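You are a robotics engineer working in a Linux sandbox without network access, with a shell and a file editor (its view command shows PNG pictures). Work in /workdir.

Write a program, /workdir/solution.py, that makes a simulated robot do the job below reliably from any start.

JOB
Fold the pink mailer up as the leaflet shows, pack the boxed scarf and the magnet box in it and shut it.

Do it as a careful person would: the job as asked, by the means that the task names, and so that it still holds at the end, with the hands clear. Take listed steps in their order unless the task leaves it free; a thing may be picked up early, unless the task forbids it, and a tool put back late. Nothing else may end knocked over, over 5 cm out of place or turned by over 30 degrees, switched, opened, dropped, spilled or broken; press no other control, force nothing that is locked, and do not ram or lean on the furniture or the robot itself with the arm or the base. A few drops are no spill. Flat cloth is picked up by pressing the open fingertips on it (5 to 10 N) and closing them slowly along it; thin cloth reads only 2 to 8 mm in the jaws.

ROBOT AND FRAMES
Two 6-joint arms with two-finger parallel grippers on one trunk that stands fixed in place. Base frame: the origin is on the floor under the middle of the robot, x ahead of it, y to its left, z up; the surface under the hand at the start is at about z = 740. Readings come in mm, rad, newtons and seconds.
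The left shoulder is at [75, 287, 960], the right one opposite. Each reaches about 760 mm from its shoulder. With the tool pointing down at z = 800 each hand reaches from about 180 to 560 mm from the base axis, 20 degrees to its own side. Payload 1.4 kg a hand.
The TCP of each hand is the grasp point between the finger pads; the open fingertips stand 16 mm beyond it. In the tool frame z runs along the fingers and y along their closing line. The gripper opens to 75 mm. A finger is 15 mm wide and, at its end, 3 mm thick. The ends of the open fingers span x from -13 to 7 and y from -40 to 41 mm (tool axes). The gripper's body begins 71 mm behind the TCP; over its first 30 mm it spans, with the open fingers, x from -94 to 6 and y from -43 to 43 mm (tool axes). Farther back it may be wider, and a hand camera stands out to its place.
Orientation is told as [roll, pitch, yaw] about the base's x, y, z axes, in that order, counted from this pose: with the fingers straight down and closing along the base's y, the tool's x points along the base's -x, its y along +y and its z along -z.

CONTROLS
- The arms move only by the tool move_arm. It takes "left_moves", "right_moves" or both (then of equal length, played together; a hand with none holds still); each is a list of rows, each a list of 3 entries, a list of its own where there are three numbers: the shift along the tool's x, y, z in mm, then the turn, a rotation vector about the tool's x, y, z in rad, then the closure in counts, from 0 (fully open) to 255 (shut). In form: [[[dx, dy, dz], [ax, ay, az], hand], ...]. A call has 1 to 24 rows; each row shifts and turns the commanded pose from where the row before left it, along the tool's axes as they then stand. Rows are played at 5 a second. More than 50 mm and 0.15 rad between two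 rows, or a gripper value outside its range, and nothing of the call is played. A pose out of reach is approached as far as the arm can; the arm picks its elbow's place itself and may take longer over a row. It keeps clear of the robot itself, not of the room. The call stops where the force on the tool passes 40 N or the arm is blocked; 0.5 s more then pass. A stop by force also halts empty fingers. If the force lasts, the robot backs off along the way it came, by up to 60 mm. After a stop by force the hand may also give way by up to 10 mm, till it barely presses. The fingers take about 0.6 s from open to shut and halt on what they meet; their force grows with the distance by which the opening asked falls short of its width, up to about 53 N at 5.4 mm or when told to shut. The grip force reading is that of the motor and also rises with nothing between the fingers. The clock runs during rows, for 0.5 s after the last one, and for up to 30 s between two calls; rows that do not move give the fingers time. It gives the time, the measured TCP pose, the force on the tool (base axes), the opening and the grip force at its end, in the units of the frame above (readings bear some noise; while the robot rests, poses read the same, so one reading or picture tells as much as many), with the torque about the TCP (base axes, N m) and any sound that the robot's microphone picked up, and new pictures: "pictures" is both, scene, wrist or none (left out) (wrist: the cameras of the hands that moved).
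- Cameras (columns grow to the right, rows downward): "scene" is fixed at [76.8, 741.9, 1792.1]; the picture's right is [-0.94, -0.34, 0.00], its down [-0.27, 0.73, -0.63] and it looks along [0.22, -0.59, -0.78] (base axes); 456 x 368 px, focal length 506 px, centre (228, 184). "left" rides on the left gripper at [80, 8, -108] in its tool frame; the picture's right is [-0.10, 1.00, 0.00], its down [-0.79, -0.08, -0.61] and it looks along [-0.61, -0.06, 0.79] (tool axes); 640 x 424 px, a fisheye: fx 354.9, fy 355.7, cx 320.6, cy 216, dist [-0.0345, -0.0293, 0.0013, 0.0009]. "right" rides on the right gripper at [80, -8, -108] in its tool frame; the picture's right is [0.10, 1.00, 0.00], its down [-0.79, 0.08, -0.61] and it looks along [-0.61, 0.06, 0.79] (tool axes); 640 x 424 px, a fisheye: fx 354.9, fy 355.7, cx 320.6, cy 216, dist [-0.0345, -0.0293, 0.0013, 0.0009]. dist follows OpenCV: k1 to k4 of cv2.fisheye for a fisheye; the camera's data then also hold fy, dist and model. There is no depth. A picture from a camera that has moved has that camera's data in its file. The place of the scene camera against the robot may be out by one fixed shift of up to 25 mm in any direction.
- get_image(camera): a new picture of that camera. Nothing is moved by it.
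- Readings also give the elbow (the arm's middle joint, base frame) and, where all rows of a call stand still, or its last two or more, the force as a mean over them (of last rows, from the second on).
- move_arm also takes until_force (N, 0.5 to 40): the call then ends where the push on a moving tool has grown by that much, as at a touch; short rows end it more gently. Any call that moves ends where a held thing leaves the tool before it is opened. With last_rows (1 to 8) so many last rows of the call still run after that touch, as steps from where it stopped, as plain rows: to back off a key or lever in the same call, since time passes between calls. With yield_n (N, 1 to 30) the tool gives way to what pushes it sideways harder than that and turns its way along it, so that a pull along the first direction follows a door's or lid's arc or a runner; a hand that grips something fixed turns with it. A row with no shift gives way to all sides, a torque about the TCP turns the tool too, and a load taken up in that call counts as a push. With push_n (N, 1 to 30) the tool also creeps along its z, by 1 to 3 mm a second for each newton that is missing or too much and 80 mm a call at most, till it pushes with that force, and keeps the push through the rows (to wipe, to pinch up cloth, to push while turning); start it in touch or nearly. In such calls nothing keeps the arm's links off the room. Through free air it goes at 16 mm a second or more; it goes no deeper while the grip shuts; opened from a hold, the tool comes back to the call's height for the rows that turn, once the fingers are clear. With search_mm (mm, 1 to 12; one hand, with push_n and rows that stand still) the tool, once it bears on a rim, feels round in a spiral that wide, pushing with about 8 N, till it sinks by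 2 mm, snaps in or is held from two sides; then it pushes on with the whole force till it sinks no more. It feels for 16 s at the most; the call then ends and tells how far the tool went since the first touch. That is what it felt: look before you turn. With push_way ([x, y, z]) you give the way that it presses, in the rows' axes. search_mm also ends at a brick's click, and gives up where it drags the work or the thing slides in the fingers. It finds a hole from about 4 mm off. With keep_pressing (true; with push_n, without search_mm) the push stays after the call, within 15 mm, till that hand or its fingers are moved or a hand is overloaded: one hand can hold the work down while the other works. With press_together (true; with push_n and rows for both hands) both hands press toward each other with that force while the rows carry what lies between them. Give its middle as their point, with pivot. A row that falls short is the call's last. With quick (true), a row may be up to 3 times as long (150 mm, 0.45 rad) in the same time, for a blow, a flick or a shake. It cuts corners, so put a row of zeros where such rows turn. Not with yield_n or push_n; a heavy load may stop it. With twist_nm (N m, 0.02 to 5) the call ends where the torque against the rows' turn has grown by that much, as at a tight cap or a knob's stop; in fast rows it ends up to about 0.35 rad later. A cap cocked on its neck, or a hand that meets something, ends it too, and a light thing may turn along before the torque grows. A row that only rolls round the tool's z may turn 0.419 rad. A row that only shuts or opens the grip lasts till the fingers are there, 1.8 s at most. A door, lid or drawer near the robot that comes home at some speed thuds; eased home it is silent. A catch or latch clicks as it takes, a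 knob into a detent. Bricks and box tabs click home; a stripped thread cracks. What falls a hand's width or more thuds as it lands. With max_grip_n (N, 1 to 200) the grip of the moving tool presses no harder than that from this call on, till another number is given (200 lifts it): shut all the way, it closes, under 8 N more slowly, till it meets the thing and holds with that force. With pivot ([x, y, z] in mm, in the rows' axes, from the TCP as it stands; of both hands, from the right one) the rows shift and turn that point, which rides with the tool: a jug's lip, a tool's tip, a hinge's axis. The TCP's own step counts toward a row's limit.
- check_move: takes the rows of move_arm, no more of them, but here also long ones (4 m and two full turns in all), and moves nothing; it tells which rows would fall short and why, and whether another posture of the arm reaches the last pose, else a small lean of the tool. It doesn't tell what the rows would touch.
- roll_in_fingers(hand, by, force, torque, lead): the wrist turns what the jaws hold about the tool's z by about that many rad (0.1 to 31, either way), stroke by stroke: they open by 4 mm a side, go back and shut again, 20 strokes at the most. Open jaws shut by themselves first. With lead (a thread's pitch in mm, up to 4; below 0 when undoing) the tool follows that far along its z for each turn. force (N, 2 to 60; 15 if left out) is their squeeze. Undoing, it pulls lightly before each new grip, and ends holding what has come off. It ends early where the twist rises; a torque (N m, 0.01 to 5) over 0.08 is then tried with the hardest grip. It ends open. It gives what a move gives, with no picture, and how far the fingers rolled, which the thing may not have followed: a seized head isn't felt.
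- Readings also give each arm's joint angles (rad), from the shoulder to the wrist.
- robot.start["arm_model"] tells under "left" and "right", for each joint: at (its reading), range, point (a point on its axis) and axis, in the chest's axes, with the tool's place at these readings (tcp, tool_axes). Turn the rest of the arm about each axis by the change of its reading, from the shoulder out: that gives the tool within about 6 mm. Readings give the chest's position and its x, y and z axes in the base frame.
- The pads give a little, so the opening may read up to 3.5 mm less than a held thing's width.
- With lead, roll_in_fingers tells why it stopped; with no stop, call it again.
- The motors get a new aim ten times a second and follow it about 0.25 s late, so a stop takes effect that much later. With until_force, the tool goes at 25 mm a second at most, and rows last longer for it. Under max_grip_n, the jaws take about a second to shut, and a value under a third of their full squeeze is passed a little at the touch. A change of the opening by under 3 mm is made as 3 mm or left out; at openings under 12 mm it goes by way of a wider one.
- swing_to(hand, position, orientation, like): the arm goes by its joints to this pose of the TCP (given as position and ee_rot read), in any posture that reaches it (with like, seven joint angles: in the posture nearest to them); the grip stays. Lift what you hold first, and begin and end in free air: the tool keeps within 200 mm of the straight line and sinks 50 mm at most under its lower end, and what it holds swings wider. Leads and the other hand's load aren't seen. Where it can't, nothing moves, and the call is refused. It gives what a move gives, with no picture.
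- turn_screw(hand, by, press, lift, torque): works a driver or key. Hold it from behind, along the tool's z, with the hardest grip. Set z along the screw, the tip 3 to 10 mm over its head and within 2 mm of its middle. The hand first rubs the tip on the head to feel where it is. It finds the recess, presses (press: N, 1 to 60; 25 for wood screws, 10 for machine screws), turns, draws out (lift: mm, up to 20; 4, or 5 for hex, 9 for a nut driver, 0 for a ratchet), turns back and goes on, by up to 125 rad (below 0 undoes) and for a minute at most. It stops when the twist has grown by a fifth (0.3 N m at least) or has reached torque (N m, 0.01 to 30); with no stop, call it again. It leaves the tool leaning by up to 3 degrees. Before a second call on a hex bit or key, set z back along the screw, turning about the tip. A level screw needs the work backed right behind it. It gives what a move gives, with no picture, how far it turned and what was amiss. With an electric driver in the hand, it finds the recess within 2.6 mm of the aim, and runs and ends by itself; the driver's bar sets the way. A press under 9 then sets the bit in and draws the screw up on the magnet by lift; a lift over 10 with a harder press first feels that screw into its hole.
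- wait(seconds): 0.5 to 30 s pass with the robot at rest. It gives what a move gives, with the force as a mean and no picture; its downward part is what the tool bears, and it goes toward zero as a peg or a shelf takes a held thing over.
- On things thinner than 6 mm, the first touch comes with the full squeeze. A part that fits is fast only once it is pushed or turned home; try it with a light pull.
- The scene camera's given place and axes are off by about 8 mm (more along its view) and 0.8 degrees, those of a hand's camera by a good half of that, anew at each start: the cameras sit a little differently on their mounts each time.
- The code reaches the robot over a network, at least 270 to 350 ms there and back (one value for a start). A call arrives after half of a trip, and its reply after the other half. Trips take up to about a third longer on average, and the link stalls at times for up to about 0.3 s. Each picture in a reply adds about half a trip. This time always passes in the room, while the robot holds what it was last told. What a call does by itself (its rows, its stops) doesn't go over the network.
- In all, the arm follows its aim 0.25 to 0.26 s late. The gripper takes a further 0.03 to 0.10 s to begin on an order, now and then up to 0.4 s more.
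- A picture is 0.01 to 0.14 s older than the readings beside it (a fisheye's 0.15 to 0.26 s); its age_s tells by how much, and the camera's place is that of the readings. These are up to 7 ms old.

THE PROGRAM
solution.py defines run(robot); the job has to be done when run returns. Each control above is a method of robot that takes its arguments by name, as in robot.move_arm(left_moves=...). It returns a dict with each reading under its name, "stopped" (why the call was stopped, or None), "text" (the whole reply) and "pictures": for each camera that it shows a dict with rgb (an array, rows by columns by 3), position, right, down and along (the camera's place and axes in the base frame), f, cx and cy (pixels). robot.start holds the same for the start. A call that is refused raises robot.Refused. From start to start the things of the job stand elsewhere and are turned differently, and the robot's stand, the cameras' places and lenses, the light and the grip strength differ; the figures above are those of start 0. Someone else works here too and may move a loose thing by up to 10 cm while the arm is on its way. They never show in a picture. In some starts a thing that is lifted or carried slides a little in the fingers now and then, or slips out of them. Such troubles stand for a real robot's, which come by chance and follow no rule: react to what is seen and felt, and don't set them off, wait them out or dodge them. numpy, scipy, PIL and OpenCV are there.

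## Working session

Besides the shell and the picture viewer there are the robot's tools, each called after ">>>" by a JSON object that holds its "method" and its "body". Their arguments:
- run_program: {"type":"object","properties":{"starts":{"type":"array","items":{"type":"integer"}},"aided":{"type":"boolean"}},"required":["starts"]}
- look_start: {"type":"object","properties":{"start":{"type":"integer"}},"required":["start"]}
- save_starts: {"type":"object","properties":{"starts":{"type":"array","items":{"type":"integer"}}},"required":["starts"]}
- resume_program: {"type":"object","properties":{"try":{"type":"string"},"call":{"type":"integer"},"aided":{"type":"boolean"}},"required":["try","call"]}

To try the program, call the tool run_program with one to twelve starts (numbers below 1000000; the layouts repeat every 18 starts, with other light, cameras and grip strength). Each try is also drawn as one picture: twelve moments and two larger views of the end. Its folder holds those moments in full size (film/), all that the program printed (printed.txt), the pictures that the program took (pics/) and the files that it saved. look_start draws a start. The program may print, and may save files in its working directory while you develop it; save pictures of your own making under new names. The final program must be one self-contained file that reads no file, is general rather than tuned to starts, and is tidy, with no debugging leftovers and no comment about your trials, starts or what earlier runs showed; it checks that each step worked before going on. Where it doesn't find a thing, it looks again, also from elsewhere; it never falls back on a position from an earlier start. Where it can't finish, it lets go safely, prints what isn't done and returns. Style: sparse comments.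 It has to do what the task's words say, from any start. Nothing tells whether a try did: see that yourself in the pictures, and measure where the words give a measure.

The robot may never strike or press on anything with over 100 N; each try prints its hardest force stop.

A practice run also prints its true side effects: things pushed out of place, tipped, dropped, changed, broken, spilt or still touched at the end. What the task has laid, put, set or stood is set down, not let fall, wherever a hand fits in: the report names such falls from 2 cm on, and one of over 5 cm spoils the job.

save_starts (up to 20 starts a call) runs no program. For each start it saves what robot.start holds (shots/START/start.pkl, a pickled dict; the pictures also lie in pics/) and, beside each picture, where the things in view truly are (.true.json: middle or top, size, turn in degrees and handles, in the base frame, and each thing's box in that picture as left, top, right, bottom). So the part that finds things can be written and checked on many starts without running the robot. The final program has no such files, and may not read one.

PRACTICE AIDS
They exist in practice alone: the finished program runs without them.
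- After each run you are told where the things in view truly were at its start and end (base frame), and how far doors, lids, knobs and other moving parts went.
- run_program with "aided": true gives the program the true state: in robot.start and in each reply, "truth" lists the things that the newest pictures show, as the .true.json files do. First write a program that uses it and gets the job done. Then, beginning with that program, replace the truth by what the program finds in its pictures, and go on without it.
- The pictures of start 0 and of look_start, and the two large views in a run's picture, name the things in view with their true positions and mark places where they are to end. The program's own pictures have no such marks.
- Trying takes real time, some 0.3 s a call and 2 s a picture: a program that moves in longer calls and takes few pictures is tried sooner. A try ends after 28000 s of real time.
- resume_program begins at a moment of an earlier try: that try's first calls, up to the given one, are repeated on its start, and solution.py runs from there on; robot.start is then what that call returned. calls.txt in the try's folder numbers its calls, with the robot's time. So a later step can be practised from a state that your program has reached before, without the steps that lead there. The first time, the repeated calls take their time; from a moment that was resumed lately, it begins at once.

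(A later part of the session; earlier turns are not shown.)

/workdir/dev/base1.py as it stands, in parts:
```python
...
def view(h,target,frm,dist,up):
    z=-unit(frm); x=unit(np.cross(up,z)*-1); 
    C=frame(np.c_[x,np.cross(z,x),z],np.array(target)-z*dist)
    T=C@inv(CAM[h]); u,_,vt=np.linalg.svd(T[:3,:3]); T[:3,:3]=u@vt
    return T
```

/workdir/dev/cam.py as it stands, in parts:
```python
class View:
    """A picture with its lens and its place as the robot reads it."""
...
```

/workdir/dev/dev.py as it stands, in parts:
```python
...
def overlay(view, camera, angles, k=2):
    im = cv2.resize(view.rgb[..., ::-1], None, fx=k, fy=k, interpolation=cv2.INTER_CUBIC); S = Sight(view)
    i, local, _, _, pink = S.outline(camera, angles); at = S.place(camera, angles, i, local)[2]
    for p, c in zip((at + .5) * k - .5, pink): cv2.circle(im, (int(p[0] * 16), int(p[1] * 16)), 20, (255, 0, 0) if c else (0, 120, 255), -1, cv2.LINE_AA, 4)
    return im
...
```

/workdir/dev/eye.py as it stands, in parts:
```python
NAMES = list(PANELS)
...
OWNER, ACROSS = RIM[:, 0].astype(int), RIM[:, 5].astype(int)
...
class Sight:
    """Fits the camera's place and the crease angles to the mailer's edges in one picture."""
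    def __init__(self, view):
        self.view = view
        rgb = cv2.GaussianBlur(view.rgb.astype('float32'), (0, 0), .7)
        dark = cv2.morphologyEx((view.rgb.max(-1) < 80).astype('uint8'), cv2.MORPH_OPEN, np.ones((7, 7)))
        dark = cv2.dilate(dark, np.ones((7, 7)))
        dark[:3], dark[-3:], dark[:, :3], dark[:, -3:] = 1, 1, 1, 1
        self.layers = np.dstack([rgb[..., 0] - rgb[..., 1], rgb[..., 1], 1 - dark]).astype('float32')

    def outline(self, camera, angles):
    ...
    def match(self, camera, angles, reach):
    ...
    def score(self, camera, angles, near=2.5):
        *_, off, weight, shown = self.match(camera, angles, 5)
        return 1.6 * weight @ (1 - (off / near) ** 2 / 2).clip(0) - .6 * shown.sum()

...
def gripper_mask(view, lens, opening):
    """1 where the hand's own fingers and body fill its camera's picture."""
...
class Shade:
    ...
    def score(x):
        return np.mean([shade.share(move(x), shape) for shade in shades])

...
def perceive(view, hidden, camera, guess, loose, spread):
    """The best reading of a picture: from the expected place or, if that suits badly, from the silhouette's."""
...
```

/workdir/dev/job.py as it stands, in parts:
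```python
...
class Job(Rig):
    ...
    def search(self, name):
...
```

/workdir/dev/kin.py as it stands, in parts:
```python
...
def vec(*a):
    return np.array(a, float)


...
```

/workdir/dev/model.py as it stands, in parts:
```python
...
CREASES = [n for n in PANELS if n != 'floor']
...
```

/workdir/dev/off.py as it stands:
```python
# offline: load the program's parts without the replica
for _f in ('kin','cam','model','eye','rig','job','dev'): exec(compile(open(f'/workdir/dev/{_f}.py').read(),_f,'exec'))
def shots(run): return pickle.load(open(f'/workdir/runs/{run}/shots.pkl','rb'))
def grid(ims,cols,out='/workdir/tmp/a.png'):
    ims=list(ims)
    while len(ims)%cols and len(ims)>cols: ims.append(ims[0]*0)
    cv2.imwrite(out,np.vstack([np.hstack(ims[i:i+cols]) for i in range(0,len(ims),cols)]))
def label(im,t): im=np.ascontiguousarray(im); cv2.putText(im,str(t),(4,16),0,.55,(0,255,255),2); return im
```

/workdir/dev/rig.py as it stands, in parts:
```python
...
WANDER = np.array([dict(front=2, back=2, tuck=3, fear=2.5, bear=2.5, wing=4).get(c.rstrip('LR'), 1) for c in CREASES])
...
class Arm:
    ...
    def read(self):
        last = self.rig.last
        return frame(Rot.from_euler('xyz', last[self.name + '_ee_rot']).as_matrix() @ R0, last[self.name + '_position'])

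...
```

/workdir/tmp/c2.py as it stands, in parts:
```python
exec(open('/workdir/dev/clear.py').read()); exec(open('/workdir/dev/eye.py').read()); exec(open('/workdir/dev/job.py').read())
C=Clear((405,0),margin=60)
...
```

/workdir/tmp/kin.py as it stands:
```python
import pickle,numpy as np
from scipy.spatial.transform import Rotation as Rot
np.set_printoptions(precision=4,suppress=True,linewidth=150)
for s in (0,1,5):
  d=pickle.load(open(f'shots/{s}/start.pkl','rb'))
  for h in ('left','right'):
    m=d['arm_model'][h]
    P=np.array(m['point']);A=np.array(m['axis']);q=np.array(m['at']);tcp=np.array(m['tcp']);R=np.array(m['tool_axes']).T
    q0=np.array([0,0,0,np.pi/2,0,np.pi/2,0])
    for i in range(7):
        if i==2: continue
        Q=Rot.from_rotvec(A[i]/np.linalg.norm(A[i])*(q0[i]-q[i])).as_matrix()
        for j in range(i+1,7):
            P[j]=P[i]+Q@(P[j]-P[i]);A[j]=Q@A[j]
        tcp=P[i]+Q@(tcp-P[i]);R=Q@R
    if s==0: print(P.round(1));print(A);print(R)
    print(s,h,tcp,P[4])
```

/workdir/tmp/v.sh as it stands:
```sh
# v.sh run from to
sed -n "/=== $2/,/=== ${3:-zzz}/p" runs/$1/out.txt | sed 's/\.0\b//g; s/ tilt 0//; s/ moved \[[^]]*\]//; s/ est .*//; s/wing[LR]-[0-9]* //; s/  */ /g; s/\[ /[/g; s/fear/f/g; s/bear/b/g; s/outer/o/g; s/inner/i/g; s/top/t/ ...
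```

```bash
cd /workdir && sed -n 318,345p dev/job.py; cat dev/kin.py dev/cam.py dev/rep.py
```

```text
    def fold_ears(self, arm, upright=0, square=85):
        """Get one side's ears in at right angles, and the front and back walls at least this upright."""
        swept = []
        for tries in range(12):
            self.inspect(arm)
            ears = [end for end in EAR if arm.angle(EAR[end]) < square - swept.count(end)]
            walls = [end for end in ears[:1] or WALL if self.angles[WALL[end]] < (76 if ears else upright) - tries / 2]
            if walls:
                self.nudge(arm, walls[0])
            elif ears:
                lightly = arm.angle(EAR[ears[0]]) > 60 and ears[0] not in swept
                self.sweep_ear(arm, ears[0], 135 if lightly else 160)
                swept.append(ears[0])
            else:
                return
        raise Trouble('the ears would not stay folded in')

    def lift_side(self, arm):
        for preload in (21, 25, 21, 29, 25, 0):
            if 2 * arm.angle('outer') + arm.angle('top') + arm.angle('inner') > 6:
                return
            if preload:
                self.pry(arm, -6, 214.7, SIDE_LIFT, 22, preload, 56, outer=(0, 2), top=(9, 7), inner=(0, 2))
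        raise Trouble('a side would not lift off the table')

    def roll_side(self, arm):
        """One finger raises the side and rolls it over the ears while the other comes to back the outer wall."""
        def roll(rows, step=10):
import math
import re
import numpy as np
import cv2
from scipy.optimize import least_squares
from scipy.spatial.transform import Rotation as Rot

R0 = np.diag([-1.0, 1.0, -1.0])
SIDE = {'left': 1, 'right': -1}
LIMITS = np.array([[-2.583, 3.019], [-1.536, 2.059], [0.035, 3.054],
                   [-1.536, 1.536], [0.035, 3.107], [-2.059, 2.059]])
FORE, FORE_UP = math.hypot(245, 60), math.atan2(60, 245)


def vec(*a):
    return np.array(a, float)


def unit(v):
    return np.asarray(v, float) / np.linalg.norm(v)


def rm(v):
    return cv2.Rodrigues(np.asarray(v, float))[0]


def rv(R):
    return Rot.from_matrix(R).as_rotvec()


def rx(deg):
    return rm([math.radians(deg), 0, 0])


def ry(deg):
    return rm([0, math.radians(deg), 0])


def rz(deg):
    return rm([0, 0, math.radians(deg)])


def frame(R=np.eye(3), p=(0, 0, 0)):
    T = np.eye(4)
    T[:3, :3], T[:3, 3] = R, p
    return T


def inv(T):
    return frame(T[:3, :3].T, -T[:3, :3].T @ T[:3, 3])


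def apply(T, pts):
    return np.asarray(pts, float) @ T[:3, :3].T + T[:3, 3]


def links(hand, q):
    """Shoulder, elbow, wrist and wrist-centre points and the tool's pose at these joint angles."""
    s = SIDE[hand]
    R = rm([0, 0, -s * q[0]])
    shoulder = vec(60, 300 * s, 960) + R @ [20, 0, 0]
    R = R @ rm([0, q[1], 0])
    elbow = shoulder + R @ [0, 0, 264]
    R = R @ rm([0, q[2] - math.pi / 2, 0])
    wrist = elbow + R @ [245, 0, 60]
    R = R @ rm([0, q[3], 0])
    centre = wrist + R @ [74, 0, 0]
    R = R @ rm([0, 0, s * (q[4] - math.pi / 2)]) @ rm([-s * q[5], 0, 0]) @ ry(90)
    return shoulder, elbow, wrist, centre, frame(R, centre + R @ [44, 0, 166.3])


def joints(hand, T):
    """Joint angles for a tool pose and their least distance from a limit (below 0: out of reach)."""
    s = SIDE[hand]
    R = T[:3, :3]
    w = T[:3, 3] - R @ [44, 0, 166.3] - [60, 300 * s, 960]
    az = math.atan2(w[1], w[0])
    L = rm([0, 0, -az]) @ R
    z = L[:, 2]
    pitch = math.atan2(-z[2], z[0])
    yaw = math.asin(np.clip(z[1], -1, 1))
    x = (rm([0, pitch, 0]) @ rm([0, 0, yaw])).T @ L[:, 0]
    roll = math.atan2(x[1], -x[2])
    r = math.hypot(w[0], w[1]) - 20 - 74 * math.cos(pitch)
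    h = w[2] + 74 * math.sin(pitch)
    d = math.hypot(r, h)
    c = (d * d - 264 ** 2 - FORE ** 2) / (2 * 264 * FORE)
    bend = math.acos(np.clip(c, -1, 1))
    q1 = math.atan2(r, h) - math.atan2(FORE * math.sin(bend), 264 + FORE * math.cos(bend))
    q2 = bend + FORE_UP
    q = vec(-s * az, q1, q2, pitch - q1 - q2 + math.pi / 2, math.pi / 2 + s * yaw, -s * roll)
    slack = min((q - LIMITS[:, 0]).min(), (LIMITS[:, 1] - q).min(), (508 - d) / 100)
    return q, slack


class View:
    """A picture with its lens and its place as the robot reads it."""

    def __init__(self, pic):
        self.rgb = np.asarray(pic['rgb'])
        self.f = vec(pic['f'], pic.get('fy', pic['f']))
        self.c = vec(pic['cx'], pic['cy'])
        self.dist = pic.get('dist') if pic.get('model') == 'fisheye' else None
        u, _, vt = np.linalg.svd(np.c_[pic['right'], pic['down'], pic['along']])
        self.pose = frame(u @ vt, pic['position'])

    def bend(self, t):
        k, u = self.dist, t * t
        return t * (1 + u * (k[0] + u * (k[1] + u * (k[2] + u * k[3]))))

    def project(self, p):
        if self.dist is None:
            return p[..., :2] / np.maximum(p[..., 2:], 1) * self.f + self.c
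        r = np.hypot(p[..., 0], p[..., 1]) + 1e-9
        t = np.minimum(np.arctan2(r, p[..., 2]), 1.45)
        return p[..., :2] * (self.bend(t) / r)[..., None] * self.f + self.c

    def rays(self, px):
        m = (np.asarray(px, float) - self.c) / self.f
        if self.dist is None:
            d = np.concatenate([m, np.ones_like(m[..., :1])], -1)
            return d / np.linalg.norm(d, axis=-1, keepdims=True)
        r = np.hypot(m[..., 0], m[..., 1]) + 1e-9
        grid = np.linspace(0, 1.45, 600)
        t = np.interp(r, self.bend(grid), grid)
        return np.concatenate([m * (np.sin(t) / r)[..., None], np.cos(t)[..., None]], -1)
# exec this to run the program's parts in the replica
exec(open('/workdir/dev/sim.py').read())
_N=NAMES
for _f in ('eye','rig','job','dev'): exec(compile(open(f'/workdir/dev/{_f}.py').read(),_f,'exec'))
def use(f): exec(compile(open(f'/workdir/dev/{f}.py').read(),f,'exec'),globals())
def fresh(**kw):
    s=Sim(**kw); return Dev(s)
def resumed(z):
    j=Dev(Sim.load(z['sim'])); j.restore(z); return j
def preset(j,rest=None,**a):
    s=j.robot.r
    for n,v in a.items():
        k=CREASES.index(n); s.d.qpos[s.ca[k]]=math.radians(v); s.z['rest'][k]=u=v if rest is None else rest; s.z['mx'][k]=10+.8*abs(u)
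    s.wait(.5)
```

```bash
cd /workdir && ls runs | tail -22; W=170 sh tmp/v.sh 037_start2 s_ears2 | head -90
```

```text
026_start10
027_start9
028_start9
029_start9
030_start10
031_start9
032_start9
033_start9
034_start9
035_start9
036_start0
036_start10
036_start13
036_start2
036_start7
036_start9
037_start0
037_start10
037_start13
037_start16
037_start2
037_start9
=== s_ears2 call 233 t 475 fR96 fL71 F90 bL96 bR97 B89 wingL-15
 235 r look 146/227 WRONG fL100/71 tip [8.2 190.1 119.2] fR96 fL71 F90 bL96 bR97 B89 M [430,-29] 3
 237 r look 136/193 WRONG fL100/71 tip [10.6 206.2 27.6] fR96 fL71 F90 bL96 bR97 B89 M [430,-29] 3
 242 r down tip [-0.7 196.7 5.8] o 55.4 g 0.1 F [1.2,0.2,12.5] fR96 fL70 F90 bL96 bR97 B89 M [431,-29] 3
 243 r preloaded tip [-0.6 184.3 3.6] o 56 g 2.2 F [-5,-7.1,10.4] fR96 fL70 F90 bL96 bR97 B89 M [431,-29] 3
 245 r pried tip [1.4 139.9 82. ] o 55.6 g 0 F [0.1,-0.9,-3.5] fR96 fL70 tR2 iR-2 F89 bL96 bR97 B89 M [431,-29] 3
 247 r look 112/190 WRONG fL101/70 tip [-0.1 204.7 90.2] fR96 fL70 tR2 iR-2 F89 bL96 bR97 B89 M [431,-29] 3
 249 r look 125/180 WRONG fL101/70 tip [-1.8 206.4 27.9] fR96 fL70 tR2 iR-2 F89 bL96 bR97 B89 M [431,-29] 3
 254 r down tip [0.6 195.2 5.1] o 55.4 g 0.1 F [0.2,-0.3,13.6] fR96 fL70 tR2 iR-2 F89 bL96 bR97 B89 M [431,-29] 2
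 255 r preloaded tip [0.9 184.2 3.1] o 56.2 g 3.1 F [-4.7,-8.6,7.2] fR96 fL70 tR2 iR-2 F89 bL96 bR97 B89 M [431,-29] 2
 257 r pried tip [2.1 143.6 81.1] o 55.6 g 0.6 F [0.2,-1.5,-3.6] fR96 fL70 oR14 tR42 iR14 F89 bL96 bR97 B89 M [431,-29] 2
 259 r look 124/186 WRONG fL101/70 wingL-22/-15 tip [-0.2 204.4 90. ] fR96 fL70 oR14 tR17 F89 bL96 bR97 B89 M [431,-29] 2
 261 r look 176/274 WRONG fL101/70 tip [-14.5 233. 20. ] fR96 fL70 tR17 F89 bL96 bR97 B89 M [431,-29] 2
 264 r roll tip [-3.2 100.6 74.8] o 64.4 g 0.2 F [2.9,0.3,0.9] fR96 fL68 oR87 tR34 iR5 F89 bL96 bR97 B89 M [433,-28] 3
 265 r look 36/137 NOTFOUND WRONG fL101/68 tip [-3.2 100.6 74.8] fR96 fL68 oR87 tR34 iR5 F89 bL96 bR97 B89 M [433,-28] 3
 266 r roll tip [24.1 68.1 29.1] o 30.1 g 0.6 F [-2.4,-2.3,5.1] fR94 fL67 oR90 tR99 iR52 F89 bL96 bR94 B89 M [433,-28] 3
 267 r roll tip [24.2 73.5 28.4] o 17.5 g 35.4 F [-1.7,-2.1,7.3] fR92 fL67 oR90 tR79 iR88 F89 bL96 bR92 B89 M [433,-28] 3
 268 r landed 49 tip [23.9 75. 28.6] o 14.6 g 19.7 F [0.4,0,5.3] fR92 fL67 oR90 tR73 iR98 F89 bL96 bR92 B89 M [433,-28] 3
 270 r pinched tip [24.3 79.3 27.1] o 8.8 g 26.5 F [-0.3,-0.5,10.5] fR90 fL67 oR90 tR70 iR110 F89 bL96 bR90 B89 M [433,-28] 3
 272 r eased 16 50.4 tip [19.2 79.7 19.3] o 13.3 g 3.5 F [-4,-3,12.6] fR91 fL67 oR90 tR69 iR110 F88 bL95 bR91 B89 M [434,-29] 3
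 274 r pinched tip [19.5 80.3 18.6] o 8.6 g 28.9 F [-3.5,-1.5,14.5] fR90 fL68 oR90 tR72 iR108 F87 bL95 bR90 B87 M [434,-29] 3
 ! 276 heard: click,click
 276 r eased 19 51.9 tip [20.2 79.3 18.2] o 12.8 g 0.5 F [-4.3,-1,17.4] fR90 fL68 oR90 tR89 iR91 F87 bL95 bR90 B88 M [434,-29] 3
 283 r latched tip [18.8 80.7 14.2] o 8.8 g 28.8 F [-6.3,-2.6,30.3] fR90 fL67 oR90 tR90 iR91 F87 bL95 bR90 B88 M [435,-29] 3
=== s_side1 call 284 t 570 fR90 fL67 oR90 tR90 iR91 F87 bL95 bR90 B88 wingL-15
 289 l look 168/280 tip [1. 191.3 116.8] fR90 fL77 oR90 tR90 iR91 F88 bL95 bR90 B88 M [436,-29] 3 tilt 1
 291 l look 101/130 tip [-73.3 159.9 27.3] fR90 fL77 oR90 tR90 iR91 F88 bL95 bR90 B88 M [436,-29] 3 tilt 1
 295 l swept tip [-23.9 68.5 21.1] o 0 g 46.2 F [-3.9,2.4,2.9] fR90 fL132 oR90 tR90 iR90 F88 bL95 bR90 B88 M [437,-29] 3 tilt 1
 299 l look 162/271 WRONG F81/88 tip [1.7 190.5 120.8] fR90 fL96 oR90 tR90 iR90 front88 bL95 bR90 B88 M [437,-29] 3 tilt 1
 301 l nudged tip [-56.1 72.9 42. ] o 0 g 45.9 F [-8.2,3.6,4.8] fR90 fL96 oR90 tR90 iR90 F89 bL95 bR90 B88 M [440,-30] 1 tilt 1
 304 l look 180/274 tip [-1.4 189.9 118.2] fR90 fL96 oR90 tR90 iR90 F89 bL95 bR90 B88 M [440,-29] 2 tilt 1
 306 l look 112/174 tip [8.5 203.3 26.8] fR90 fL96 oR90 tR90 iR90 F89 bL95 bR90 B88 M [440,-29] 2 tilt 1
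 309 l down tip [2. 196.1 0.2] o 56.2 g 0.1 F [-4,1,18] fR90 fL96 oR90 tR90 iR90 F89 bL95 bR90 B88 M [440,-29] 2 tilt 1
 310 l preloaded tip [4.2 185. -1.5] o 56.7 g 2.6 F [-6.6,8.6,8.6] fR90 fL96 tL2 iL3 oL-3 oR90 tR90 iR90 F89 bL95 bR90 B88 M [440,-29] 2 tilt 1
 312 l pried tip [7.3 149.1 76.5] o 56.5 g 0.6 F [1.8,2.2,-3.2] fR90 fL96 tL34 iL14 oL14 oR90 tR90 iR90 F89 bL95 bR90 B88 M [441,-29] 2 tilt 1
 314 l look 114/197 tip [0.4 203.9 90.4] fR90 fL96 tL12 oL14 oR90 tR90 iR90 F89 bL95 bR90 B88 M [441,-29] 2 tilt 1
 316 l look 96/222 NOTFOUND tip [-15.1 233.8 15.6] fR90 fL96 tL12 oR90 tR90 iR90 F89 bL95 bR90 B88 M [441,-29] 2 tilt 1
 319 l roll tip [1.1 101.3 74.2] o 64.4 g 0.1 F [0.1,2.7,3] fR90 fL96 tL44 iL8 oL78 oR90 tR90 iR90 F89 bL95 bR90 B88 M [444,-36] 1 tilt 1
 320 l look 56/161 NOTFOUND WRONG tL33/43 oL85/78 tip [1.1 101.3 74.2] fR90 fL96 tL43 iL8 oL78 oR90 tR90 iR90 F89 bL95 bR90 B88 M [444,-36] 1 tilt 1
 321 l roll tip [27.8 68.7 28.3] o 30.1 g 0.2 F [-2.3,1.3,4.6] fR90 fL95 tL99 iL47 oL90 oR90 tR90 iR90 F89 bL94 bR90 B88 M [445,-35] 1 tilt 1
 322 l roll tip [27.8 76.2 27.9] o 17.3 g 36.5 F [-2.4,2.7,2.4] fR90 fL89 tL88 iL76 oL89 oR90 tR90 iR90 F89 bL89 bR90 B88 M [444,-35] 1 tilt 1
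 323 l landed 48.2 tip [27.9 76.5 27.3] o 16.7 g 33.6 F [1.2,-0.8,4.6] fR90 fL90 tL85 iL81 oL89 oR90 tR90 iR90 F89 bL89 bR90 B88 M [444,-35] 1 tilt 1
 325 l pinched tip [27.8 77.7 25.6] o 15.8 g 27.4 F [-4.3,1.8,15.4] fR90 fL90 tL80 iL87 oL90 oR90 tR90 iR90 F89 bL90 bR90 B88 M [445,-35] 1 tilt 1
 327 l eased 16 50.8 tip [27.5 77.8 24.7] o 14.6 g 18.2 F [-7,4.3,18.2] fR90 fL90 tL76 iL94 oL90 oR90 tR90 iR90 F89 bL90 bR90 B88 M [445,-36] 1 tilt 1
 329 l pinched tip [28. 78.1 24.8] o 14 g 28.2 F [-8.2,3.3,18.3] fR90 fL90 tL74 iL96 oL90 oR90 tR90 iR90 F89 bL90 bR90 B88 M [445,-36] 0 tilt 1
 331 l eased 19 48.2 tip [15.1 77.8 8.2] o 16.2 g 29.3 F [-5,6.1,20.1] fR90 fL93 tL72 iL99 oL90 oR90 tR90 iR90 F89 bL93 bR90 B88 M [444,-35] 1 tilt 1
 333 l pinched tip [15.5 78.4 8. ] o 15.5 g 25.5 F [-6.1,6.5,21.3] fR90 fL93 tL72 iL100 oL90 oR90 tR90 iR90 F89 bL93 bR90 B88 M [444,-35] 1 tilt 1
 335 l eased 22 48.7 tip [14.7 78.2 8.7] o 14.2 g 17.3 F [-2.9,3.1,18.8] fR90 fL92 tL71 iL102 oL90 oR90 tR90 iR90 F89 bL92 bR90 B88 M [444,-35] 1 tilt 2
 337 l pinched tip [16.1 79.6 8.1] o 13.7 g 27.5 F [-8.7,6.5,22] fR90 fL92 tL70 iL104 oL90 oR90 tR90 iR90 F89 bL92 bR90 B88 M [445,-35] 1 tilt 2
 339 l eased 22 50.1 tip [17.8 80.8 10.4] o 14.2 g 0.5 F [-2.6,0.3,16.7] fR90 fL91 tL69 iL107 oL90 oR90 tR90 iR90 F89 bL91 bR90 B88 M [445,-35] 1 tilt 2
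TraceB (most recent call last):
 File "solution.py",line 1611,in body
 f(j); j.mark(f.__name__)
 ~^^^
 File "solution.py",line 1596,in s_side2
 def s_side2(j): w = j.arms[j.first]; j.unhold(w); j.roll_side(w)
 ~~~~~~~~~~~^^^
 File "solution.py",line 1159,in roll_side
 return self.latch(arm)
 ~~~~~~~~~~^^^^^
 File "solution.py",line 1180,in latch
 raise Trouble('a side did not latch')
<run_path>.Trouble: a side did not latch
```

```bash
cd /workdir && W=150 sh tmp/v.sh 037_start13 s_front | head -40; cat > tmp/q.py <<'E'
exec(open('dev/off.py').read())
S=[z for z in shots('037_start13') if 'fit' in z and z['by'][-1]=='inspect' and z['n']>140]
ims=[]
for z in S[:8]:
    print(z['n'],z['arm'],{k:(round(z['prior'][k]),round(z['spread'][k]),round(a),round(z['truth'][k])) for k,a in zip(CREASES,z['fit']['angles']) if 'ear' in k})
for z in S[1:3]:
    v=View(z['pic']); ims.append(label(overlay(v,z['fit']['camera'],z['fit']['angles']),z['n'])[100:700,250:1050])
grid(ims,2)
E
python tmp/q.py
```

```text
=== s_F call 128 t 252 fL-23 fR-7 bL-15 bR-11 front90 B81 wingR-31
 130 l look 64/86 tip [-13.1 55. 21.5] fL-23 fR-7 bL-15 bR-11 F90 B81 M [422,27] -4
 136 r look 234/276 tip [10.1 193.5 115.5] fL-23 fR-7 bL-15 bR-11 F90 B81 M [422,27] -4
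 138 r look 81/127 tip [-82.8 149.8 27.4] fL-23 fR-7 bL-15 bR-11 F90 B81 M [422,27] -4
 144 r swept tip [-41.6 56. 21.6] o 0 g 42 F [2,0.8,-0.2] fL-23 fR155 bL-15 bR-11 F77 B81 M [422,26] -4
 148 r look 284/334 tip [2.1 186.2 115.1] fL-23 fR92 bL-15 bR-11 F77 B81 M [423,26] -4
 150 r look 109/128 tip [86.8 144.7 28.5] fL-23 fR92 bL-15 bR-11 F77 B81 M [423,26] -4
 158 r swept tip [41.6 56.6 21.4] o 0 g 41.7 F [-3.2,-2.6,1.8] fL-23 fR92 bL-15 bR158 F77 B74 M [423,26] -4
 162 r look 237/296 tip [3.1 186.2 116. ] fL-23 fR92 bL-15 bR94 F77 B74 M [423,26] -4
 164 r nudged tip [67.4 106. 122.8] o 0 g 42.5 F [9.9,0.2,0.3] fL-23 fR92 bL-15 bR94 F77 B92 M [423,26] -4
 167 r look 162/264 tip [4.7 188.2 118.2] fL-23 fR92 bL-15 bR94 F77 B88 M [424,25] -4
 169 r look 70/98 WRONG bR60/94 tip [75.9 162.8 30.1] fL-23 fR92 bL-15 bR94 F77 B88 M [424,25] -4
 177 r swept tip [44.3 56.3 22.9] o 0 g 41.8 F [1.8,0.3,-4.1] fL-23 fR92 bL-15 bR160 F77 B73 M [424,25] -4
 181 r look 240/304 tip [3.7 188.2 117.8] fL-23 fR92 bL-14 bR96 F77 B73 M [424,25] -4
 183 r nudged tip [66.4 112.2 122.9] o 0 g 42.3 F [8.9,-0.3,-0.3] fL-23 fR92 bL-14 bR96 F77 B92 M [424,25] -4
 186 r look 170/288 tip [3.7 188.7 118.6] fL-23 fR92 bL-14 bR96 F77 B88 M [424,25] -4
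 188 r look 66/86 WRONG bR63/96 tip [77.3 162.6 29.5] fL-23 fR92 bL-14 bR96 F77 B88 M [425,25] -4
 196 r swept tip [42.9 56.4 23.3] o 0 g 42.4 F [-2.5,-2,0.9] fL-23 fR92 bL-14 bR158 F77 B73 M [425,24] -4
 200 r look 242/307 tip [4.9 188.3 117.6] fL-23 fR92 bL-14 bR96 F77 B73 M [425,24] -4
 202 r nudged tip [64.4 111.6 122. ] o 0 g 42.1 F [10.5,-0.4,-0.8] fL-23 fR92 bL-14 bR96 F77 B92 M [425,24] -4
 205 r look 167/283 tip [3.4 187.1 117.4] fL-23 fR92 bL-14 bR96 F77 B88 M [425,24] -4
 207 r look 64/87 WRONG bR58/96 tip [80.3 161.4 30.4] fL-23 fR92 bL-14 bR96 F77 B88 M [425,24] -5
 214 r swept tip [41.6 57.1 22.7] o 0 g 42.4 F [-3.7,-2.7,4.5] fL-23 fR92 bL-14 bR155 F77 B74 M [426,24] -5
 218 r look 250/310 tip [7.1 185.9 117.5] fL-23 fR92 bL-14 bR96 F77 B74 M [426,24] -5
 220 r look 68/88 WRONG bR58/96 tip [84.8 159.4 24.4] fL-23 fR92 bL-14 bR96 F77 B74 M [426,24] -5
 227 r swept tip [43.1 57.5 22.4] o 0 g 42.6 F [-2.1,-1.1,3.7] fL-22 fR92 bL-14 bR159 F77 B72 M [426,23] -5
 231 r look 258/316 tip [3.7 188.2 115.6] fL-22 fR92 bL-14 bR96 F77 B72 M [426,23] -5
 233 r look 62/78 WRONG bR59/96 tip [82.4 162.7 25. ] fL-22 fR92 bL-14 bR96 F77 B72 M [426,23] -5
 240 r swept tip [43.2 55.8 23.3] o 0 g 42.2 F [-3.7,-1.6,4] fL-22 fR91 bL-14 bR159 F77 B72 M [427,23] -5
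 244 r look 252/307 tip [4.6 187.3 113.5] fL-22 fR91 bL-14 bR96 F77 B72 M [427,23] -5
 246 r look 67/88 WRONG bR60/96 tip [83.5 162.6 24. ] fL-22 fR91 bL-14 bR96 F77 B72 M [427,23] -5
 253 r swept tip [43.4 55.7 24.3] o 0 g 42.6 F [-4.2,-1.9,3.4] fL-22 fR91 bL-14 bR159 F77 B72 M [427,23] -5
 257 r look 248/302 tip [3.6 189.6 116.7] fL-22 fR91 bL-14 bR96 F77 B72 M [427,23] -5
 259 r look 70/100 WRONG bR58/96 tip [83.2 158.3 27.2] fL-22 fR91 bL-14 bR96 F77 B72 M [427,22] -5
 266 r swept tip [42.5 55.7 22.6] o 0 g 42.5 F [1.2,-0.2,2.1] fL-22 fR91 bL-14 bR158 F77 B72 M [428,22] -5
TraceB (most recent call last):
 File "solution.py",line 1582,in harness
 try: job = cls(robot); body(job)
 ~~~~^^^^^
 File "solution.py",line 1611,in body
148 right {'fearL': (-23, 4, -23, -23), 'bearL': (-15, 3, -15, -15), 'fearR': (55, 28, 94, 92), 'bearR': (-11, 3, -11, -11)}
162 right {'fearL': (-23, 5, -23, -23), 'bearL': (-15, 3, -15, -15), 'fearR': (94, 6, 93, 92), 'bearR': (55, 28, 60, 94)}
167 right {'fearL': (-23, 6, -23, -23), 'bearL': (-15, 2, -15, -15), 'fearR': (93, 5, 91, 92), 'bearR': (60, 8, 61, 94)}
181 right {'fearL': (-23, 7, -23, -23), 'bearL': (-15, 3, -15, -14), 'fearR': (91, 6, 93, 92), 'bearR': (55, 28, 63, 96)}
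186 right {'fearL': (-23, 7, -23, -23), 'bearL': (-15, 2, -15, -14), 'fearR': (93, 5, 93, 92), 'bearR': (63, 3, 63, 96)}
200 right {'fearL': (-23, 8, -23, -23), 'bearL': (-15, 4, -15, -14), 'fearR': (93, 6, 89, 92), 'bearR': (55, 28, 60, 96)}
205 right {'fearL': (-23, 8, -23, -23), 'bearL': (-15, 2, -15, -14), 'fearR': (89, 6, 89, 92), 'bearR': (60, 10, 58, 96)}
218 right {'fearL': (-23, 9, -23, -23), 'bearL': (-15, 3, -15, -14), 'fearR': (89, 6, 92, 92), 'bearR': (55, 28, 59, 96)}
```

View /workdir/tmp/a.png

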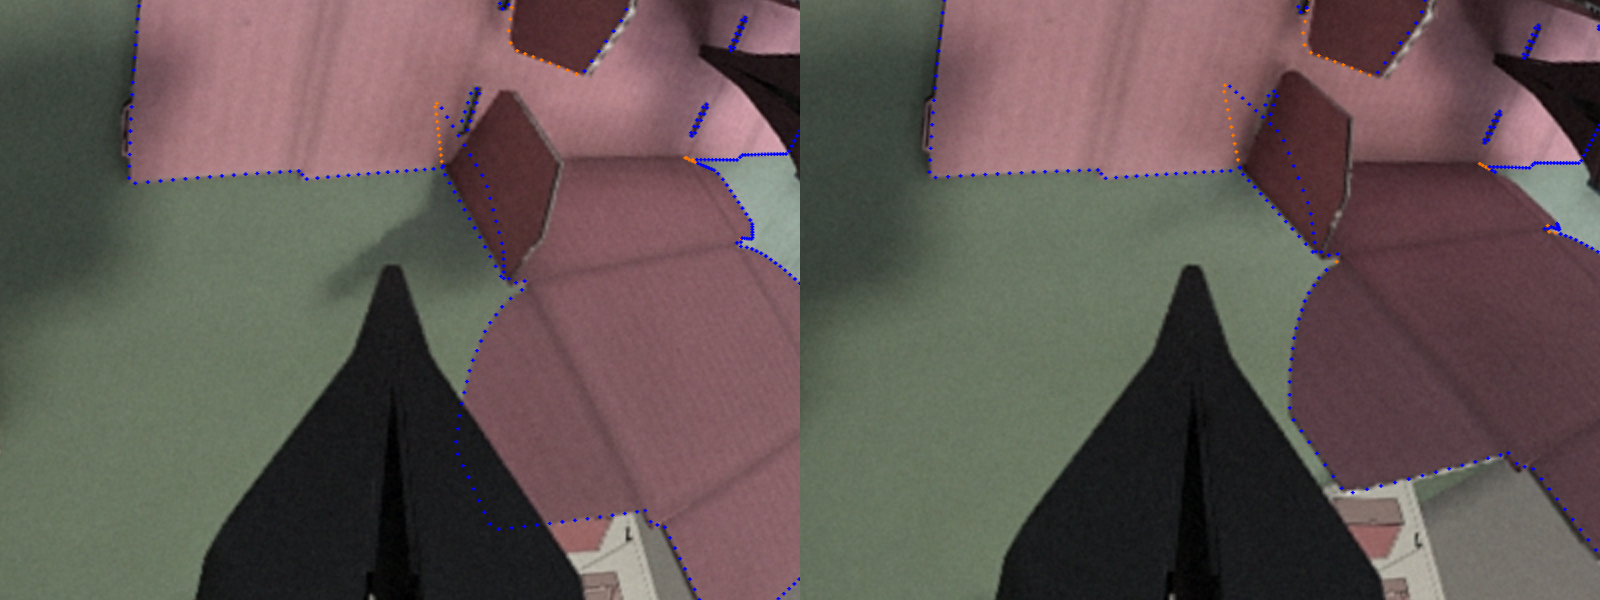

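```bash
cd /workdir && cat > tmp/q.py <<'E'
exec(open('dev/off.py').read())
z=[z for z in shots('037_start13') if z['n']==162][0]
rgb=z['pic']['rgb']; print('ear',rgb[130,375],rgb[60,400],'finger',rgb[300,300],rgb[80,515],rgb[90,520])
E
python tmp/q.py
python - <<'E'
import re
p='/workdir/dev/eye.py'; s=open(p).read()
s=s.replace("""        dark = cv2.morphologyEx((view.rgb.max(-1) < 80).astype('uint8'), cv2.MORPH_OPEN, np.ones((7, 7)))
""","""        dark = (rgb.max(-1) < 80) & (rgb[..., 0] - rgb[..., 1] < 16)
        dark = cv2.morphologyEx(dark.astype('uint8'), cv2.MORPH_OPEN, np.ones((7, 7)))
""")
open(p,'w').write(s)
E
cat > dev/ev.py <<'E'
# python dev/ev.py 'glob' 'filter': re-read stored looks
import os,sys; os.environ['OMP_NUM_THREADS']=os.environ['OPENBLAS_NUM_THREADS']='1'
exec(open('/workdir/dev/off.py').read()); cv2.setNumThreads(1)
Z=[(r.split('/')[-1],z) for r in sorted(glob.glob('/workdir/runs/'+sys.argv[1])) for z in shots(r.split('/')[-1]) if 'fit' in z and eval(sys.argv[2])]
def one(i):
    r,z=Z[i]; view=View(z['pic']); sp=vec(*z['spread'].values()); sp=np.minimum(np.hypot(sp,WANDER),np.maximum(sp,4*WANDER))
    f=perceive(view,gripper_mask(view,z['lens'],z['opening']),z['camera'],vec(*z['prior'].values()),max(z['drift'],5),sp)
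    own='L' if z['arm']=='left' else 'R'
    def bad(f): return ' '.join(f"{k}{a:.0f}/{z['fresh'][k]:.0f}" for k,a in zip(CREASES,f['angles']) if k in z['fresh'] and abs(a-z['fresh'][k])>5 and (k[-1]==own or k[-1] not in 'LR'))
    return r,z['n'],z['by'][-1],bad(z['fit']),bad(f),f"{z['fit']['hits'].sum():.0f}/{z['fit']['shown'].sum():.0f} {f['hits'].sum():.0f}/{f['shown'].sum():.0f}"
import multiprocessing as mp
with mp.get_context('fork').Pool(2) as P: R=P.map(one,range(len(Z)))
for r in R:
    if r[3] or r[4]: print(r[0],r[1],r[2],'| old',r[3],'| new',r[4],'|',r[5])
print(len(R),'old bad',sum(bool(r[3]) for r in R),'new bad',sum(bool(r[4]) for r in R))
E
time python dev/ev.py '037_*' "z['by'][-1]=='inspect'"
```

```text
ear [85 48 50] [79 44 46] finger [25 24 27] [32 25 25] [35 26 27]
037_start0 137 inspect | old fearL-13/-7 | new fearL-13/-7 | 266/308 278/342
037_start0 187 inspect | old fearR-23/2 | new fearR-24/2 | 258/302 276/360
037_start10 389 inspect | old front97/88 | new front96/88 | 104/229 120/278
037_start16 193 inspect | old fearR-24/2 | new fearR-22/2 | 272/299 286/358
037_start2 299 inspect | old front81/88 | new front81/88 | 162/271 176/316
93 old bad 5 new bad 5
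real	0m27.085s
user	0m50.565s
sys	0m0.649s
```

```bash
cd /workdir && sed -i "s/z\['fresh'\]/z['truth']/g" dev/ev.py && time python dev/ev.py '037_*' "z['by'][-1]=='inspect'"
```

```text
037_start0 137 inspect | old fearL-13/-7 | new fearL-13/-7 | 266/308 278/342
037_start0 187 inspect | old fearR-23/2 | new fearR-24/2 | 258/302 276/360
037_start10 254 inspect | old bearR52/93 | new bearR53/93 | 242/295 250/343
037_start10 259 inspect | old bearR51/93 | new bearR52/93 | 160/298 182/374
037_start10 270 inspect | old bearR54/93 | new  | 247/310 273/368
037_start10 275 inspect | old bearR54/93 | new bearR54/93 | 152/286 177/350
037_start10 286 inspect | old bearR59/93 | new bearR58/93 | 251/332 259/366
037_start10 291 inspect | old bearR67/93 | new bearR67/93 | 172/295 186/351
037_start10 304 inspect | old bearR55/93 | new bearR55/93 | 234/298 241/343
037_start10 359 inspect | old fearL107/74 | new fearL106/74 | 120/261 134/306
037_start10 380 inspect | old fearL103/74 | new fearL105/74 | 114/232 128/272
037_start10 389 inspect | old front97/88 fearL90/74 | new front96/88 fearL94/74 | 104/229 120/278
037_start13 162 inspect | old bearR60/94 | new bearR59/94 | 237/296 261/336
037_start13 167 inspect | old bearR61/94 | new bearR62/94 | 162/264 193/345
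037_start13 181 inspect | old bearR63/96 | new bearR63/96 | 240/304 264/342
037_start13 186 inspect | old bearR63/96 | new bearR63/96 | 170/288 200/352
037_start13 200 inspect | old bearR60/96 | new bearR60/96 | 242/307 267/345
037_start13 205 inspect | old bearR58/96 | new bearR64/96 | 167/283 196/360
037_start13 218 inspect | old bearR59/96 | new bearR60/96 | 250/310 270/346
037_start13 231 inspect | old bearR59/96 | new bearR61/96 | 258/316 276/346
037_start13 244 inspect | old bearR59/96 | new bearR59/96 | 252/307 271/346
037_start13 257 inspect | old bearR57/96 | new bearR57/96 | 248/302 267/346
037_start16 193 inspect | old fearR-24/2 | new fearR-22/2 | 272/299 286/358
037_start16 225 inspect | old bearR64/91 | new bearR64/91 | 218/282 230/318
037_start16 230 inspect | old bearR66/91 | new bearR67/91 | 118/232 137/279
037_start2 299 inspect | old front81/88 | new front81/88 | 162/271 176/316
037_start9 148 inspect | old fearR-11/-6 | new fearR-11/-6 | 292/357 300/395
93 old bad 27 new bad 26
real	0m25.676s
user	0m49.243s
sys	0m0.414s
```

```bash
cd /workdir && cat > tmp/q.py <<'E'
exec(open('dev/off.py').read())
ims=[]
for run,n in (('037_start13',162),('037_start13',167)):
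    z=[z for z in shots(run) if z['n']==n][0]; v=View(z['pic']); S=Sight(v); k=CREASES.index('bearR'); a=z['fit']['angles'].copy(); cam=z['fit']['camera']
    print({c:round(x) for c,x in zip(CREASES,a)})
    out=[]
    for t in range(50,112,4): a[k]=t; out.append((t,round(S.score(cam,a))))
    print(out)
    a[k]=94; ims.append(overlay(v,cam,a,4)[300:900,1100:1900])
grid(ims,2)
E
python tmp/q.py
```

```text
{'front': 78, 'back': 74, 'lid': 0, 'tuck': 0, 'fearL': -23, 'bearL': -15, 'outerL': 0, 'topL': 0, 'innerL': 1, 'wingL': 0, 'fearR': 93, 'bearR': 60, 'outerR': 0, 'topR': 0, 'innerR': 1, 'wingR': -34}
[(50, 219), (54, 207), (58, 207), (62, 209), (66, 206), (70, 200), (74, 201), (78, 200), (82, 203), (86, 210), (90, 209), (94, 213), (98, 212), (102, 209), (106, 211), (110, 209)]
{'front': 79, 'back': 88, 'lid': 0, 'tuck': 0, 'fearL': -23, 'bearL': -15, 'outerL': 0, 'topL': 0, 'innerL': 1, 'wingL': 0, 'fearR': 91, 'bearR': 61, 'outerR': 0, 'topR': 0, 'innerR': 0, 'wingR': -26}
[(50, 96), (54, 98), (58, 100), (62, 101), (66, 101), (70, 103), (74, 108), (78, 107), (82, 107), (86, 106), (90, 114), (94, 119), (98, 117), (102, 110), (106, 106), (110, 104)]
```

View /workdir/tmp/a.png

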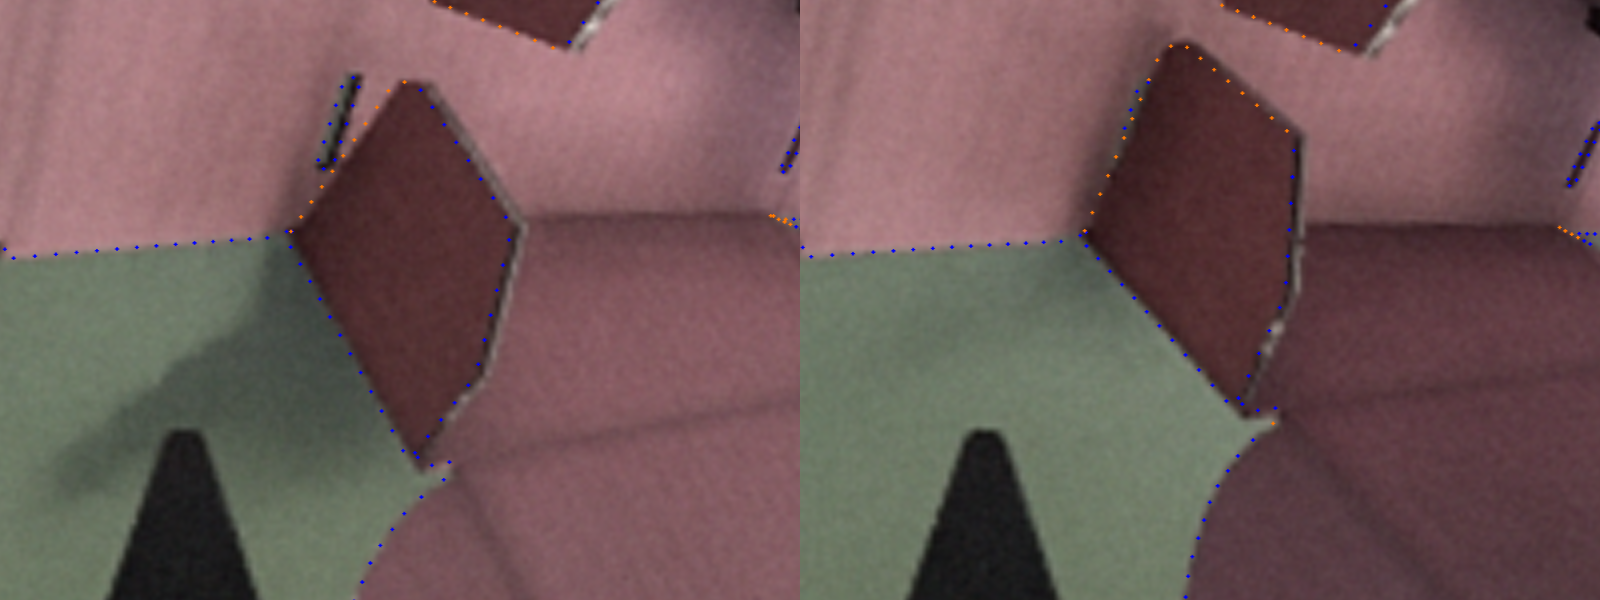

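```bash
cd /workdir && python - <<'E'
p='/workdir/dev/eye.py'; s=open(p).read()
s=s.replace("""        self.layers = np.dstack([rgb[..., 0] - rgb[..., 1], rgb[..., 1], 1 - dark]).astype('float32')
""","""        gain = np.maximum(1, 320 / (rgb[..., 0] + rgb[..., 1] + 30))
        self.layers = np.dstack([(rgb[..., 0] - rgb[..., 1]) * gain, rgb[..., 1], 1 - dark]).astype('float32')
""")
open(p,'w').write(s)
E
cat >> tmp/q.py <<'E'
for run,n in (('037_start13',162),):
    z=[z for z in shots(run) if z['n']==n][0]; v=View(z['pic']); S=Sight(v); a=z['fit']['angles'].copy(); cam=z['fit']['camera']; a[k]=94
    i,local,n_,found,off,w,sh=S.match(cam,a,5); m=OWNER[i]==NAMES.index('bearR')
    for r in zip(local[m].round(),off[m].round(1),w[m],sh[m]): print(*r,end=' | ')
E
python tmp/q.py; python dev/ev.py '037_*' "z['by'][-1]=='inspect'"
```

```text
{'front': 78, 'back': 74, 'lid': 0, 'tuck': 0, 'fearL': -23, 'bearL': -15, 'outerL': 0, 'topL': 0, 'innerL': 1, 'wingL': 0, 'fearR': 93, 'bearR': 60, 'outerR': 0, 'topR': 0, 'innerR': 1, 'wingR': -34}
[(50, 254), (54, 242), (58, 243), (62, 241), (66, 240), (70, 236), (74, 235), (78, 236), (82, 240), (86, 249), (90, 255), (94, 276), (98, 270), (102, 251), (106, 251), (110, 248)]
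{'front': 79, 'back': 88, 'lid': 0, 'tuck': 0, 'fearL': -23, 'bearL': -15, 'outerL': 0, 'topL': 0, 'innerL': 1, 'wingL': 0, 'fearR': 91, 'bearR': 61, 'outerR': 0, 'topR': 0, 'innerR': 0, 'wingR': -26}
[(50, 226), (54, 226), (58, 226), (62, 225), (66, 223), (70, 224), (74, 224), (78, 225), (82, 225), (86, 228), (90, 238), (94, 254), (98, 255), (102, 246), (106, 241), (110, 238)]
[ 57. -88.   0.] 1.1 0.5 0.5 | [ 57. -92.   0.] -1.2 0.5 0.5 | [ 57. -97.   0.] -1.0 0.5 0.5 | [  57. -101.    0.] -1.2 0.5 0.5 | [  57. -106.    0.] -1.5 0.5 0.5 | [  57. -110.    0.] -1.2 0.5 0.5 | [  57. -115.    0.] -1.1 0.5 0.5 | [  57. -119.    0.] -1.2 0.5 0.5 | [  57. -124.    0.] -1.1 0.5 0.5 | [  57. -128.    0.] -1.1 0.5 0.5 | [  59. -132.    0.] 0.1 0.5 0.5 | [  63. -134.    0.] 0.9 1.0 1.0 | [  68. -134.    0.] 0.7 1.0 1.0 | [  72. -134.    0.] 0.4 1.0 1.0 | [  77. -134.    0.] 0.4 1.0 1.0 | [  81. -134.    0.] 0.4 1.0 1.0 | [  86. -134.    0.] 0.3 1.0 1.0 | [  90. -134.    0.] 0.5 1.0 1.0 | [  95. -134.    0.] 0.4 1.0 1.0 | [  98. -132.    0.] 0.8 1.0 1.0 | [ 101. -128.    0.] 0.8 1.0 1.0 | [ 103. -124.    0.] 0.6 1.0 1.0 | [ 105. -120.    0.] 0.7 1.0 1.0 | [ 108. -116.    0.] 0.7 1.0 1.0 | [ 110. -112.    0.] 0.9 1.0 1.0 | [ 111. -108.    0.] -0.2 1.0 1.0 | [ 112. -103.    0.] -0.3 1.0 1.0 | [112. -98.   0.] -0.0 1.0 1.0 | [112. -93.   0.] 0.9 1.0 1.0 | [113. -88.   0.] 4.2 0.0 1.0 | [110. -85.   0.] -1.2 1.0 1.0 | [106. -85.   0.] -1.2 1.0 1.0 | [101. -85.   0.] -1.2 1.0 1.0 | [ 97. -85.   0.] -2.1 1.0 0.0 | [ 92. -85.   0.] -4.2 0.0 0.0 | [ 87. -85.   0.] -4.5 0.0 0.0 | [ 83. -85.   0.] -4.5 0.0 0.0 | [ 78. -85.   0.] -4.5 0.0 0.0 | [ 73. -85.   0.] -4.5 0.0 0.0 | [ 69. -85.   0.] -4.5 0.0 0.0 | [ 64. -85.   0.] -4.5 0.0 0.0 | [ 59. -85.   0.] -4.5 0.0 0.0 | 037_start0 137 inspect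 | old fearL-13/-7 | new fearL-13/-7 | 266/308 282/326
037_start0 187 inspect | old fearR-23/2 | new fearR-20/2 | 258/302 260/336
037_start10 254 inspect | old bearR52/93 | new  | 242/295 277/350
037_start10 259 inspect | old bearR51/93 | new bearR53/93 | 160/298 257/362
037_start10 270 inspect | old bearR54/93 | new  | 247/310 284/358
037_start10 275 inspect | old bearR54/93 | new bearR55/93 | 152/286 264/360
037_start10 286 inspect | old bearR59/93 | new  | 251/332 284/360
037_start10 291 inspect | old bearR67/93 | new bearR61/93 | 172/295 257/352
037_start10 304 inspect | old bearR55/93 | new  | 234/298 272/336
037_start10 359 inspect | old fearL107/74 | new fearL105/74 | 120/261 233/294
037_start10 380 inspect | old fearL103/74 | new fearL105/74 | 114/232 212/276
037_start10 389 inspect | old front97/88 fearL90/74 | new front97/88 fearL90/74 | 104/229 216/287
037_start13 136 inspect | old  | new wingR-38/-31 | 234/276 262/298
037_start13 162 inspect | old bearR60/94 | new  | 237/296 306/338
037_start13 167 inspect | old bearR61/94 | new bearR63/94 | 162/264 266/334
037_start13 181 inspect | old bearR63/96 | new  | 240/304 310/342
037_start13 186 inspect | old bearR63/96 | new bearR63/96 | 170/288 279/342
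037_start13 200 inspect | old bearR60/96 | new  | 242/307 306/346
037_start13 205 inspect | old bearR58/96 | new bearR63/96 | 167/283 274/344
037_start13 218 inspect | old bearR59/96 | new  | 250/310 308/351
037_start13 231 inspect | old bearR59/96 | new  | 258/316 312/350
037_start13 244 inspect | old bearR59/96 | new  | 252/307 306/348
037_start13 257 inspect | old bearR57/96 | new  | 248/302 306/348
037_start16 193 inspect | old fearR-24/2 | new  | 272/299 336/369
037_start16 225 inspect | old bearR64/91 | new  | 218/282 264/318
037_start16 230 inspect | old bearR66/91 | new bearR67/91 | 118/232 204/278
037_start16 332 inspect | old  | new fearL94/83 | 138/262 257/328
037_start2 299 inspect | old front81/88 | new front81/88 | 162/271 262/319
037_start9 148 inspect | old fearR-11/-6 | new fearR-11/-6 | 292/357 330/381
93 old bad 27 new bad 16
```

```bash
cd /workdir && python - <<'E'
import re,glob
for f in sorted(glob.glob('runs/03[3-7]*/out.txt')):
    L=open(f).read().split('\n')
    for i,l in enumerate(L):
        m=re.match(r' *(\d+) (.) preloaded tip \[(.*?)\] o (\S+) g (\S+) F (\[.*?\])',l)
        if m and float(m[4])<65:
            d=[x for x in L[i-4:i] if ' down ' in x][-1]; dm=re.search(r'tip \[(.*?)\].* F (\[.*?\])',d)
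            p=[x for x in L[i:i+5] if ' pried ' in x]
            if not p: continue
            k=m[2].upper(); g=lambda s:' '.join(re.findall(rf'(?:outer|top|inner){k}-?\d+',s)).replace('outer','o').replace('top','t').replace('inner','i')
            nx=[x for x in L[i:i+8] if ' look ' in x]
            print(f[5:16],m[1],k,'down',' '.join(dm[1].split()),dm[2].replace(' ',''),'pre',' '.join(m[3].split()),m[6].replace(' ',''),g(l),'=>',g(p[0]),'=>',g(nx[0]) if nx else '')
E
```

```text
Traceback (most recent call last):
  File "<stdin>", line 7, in <module>
IndexError: list index out of range
```

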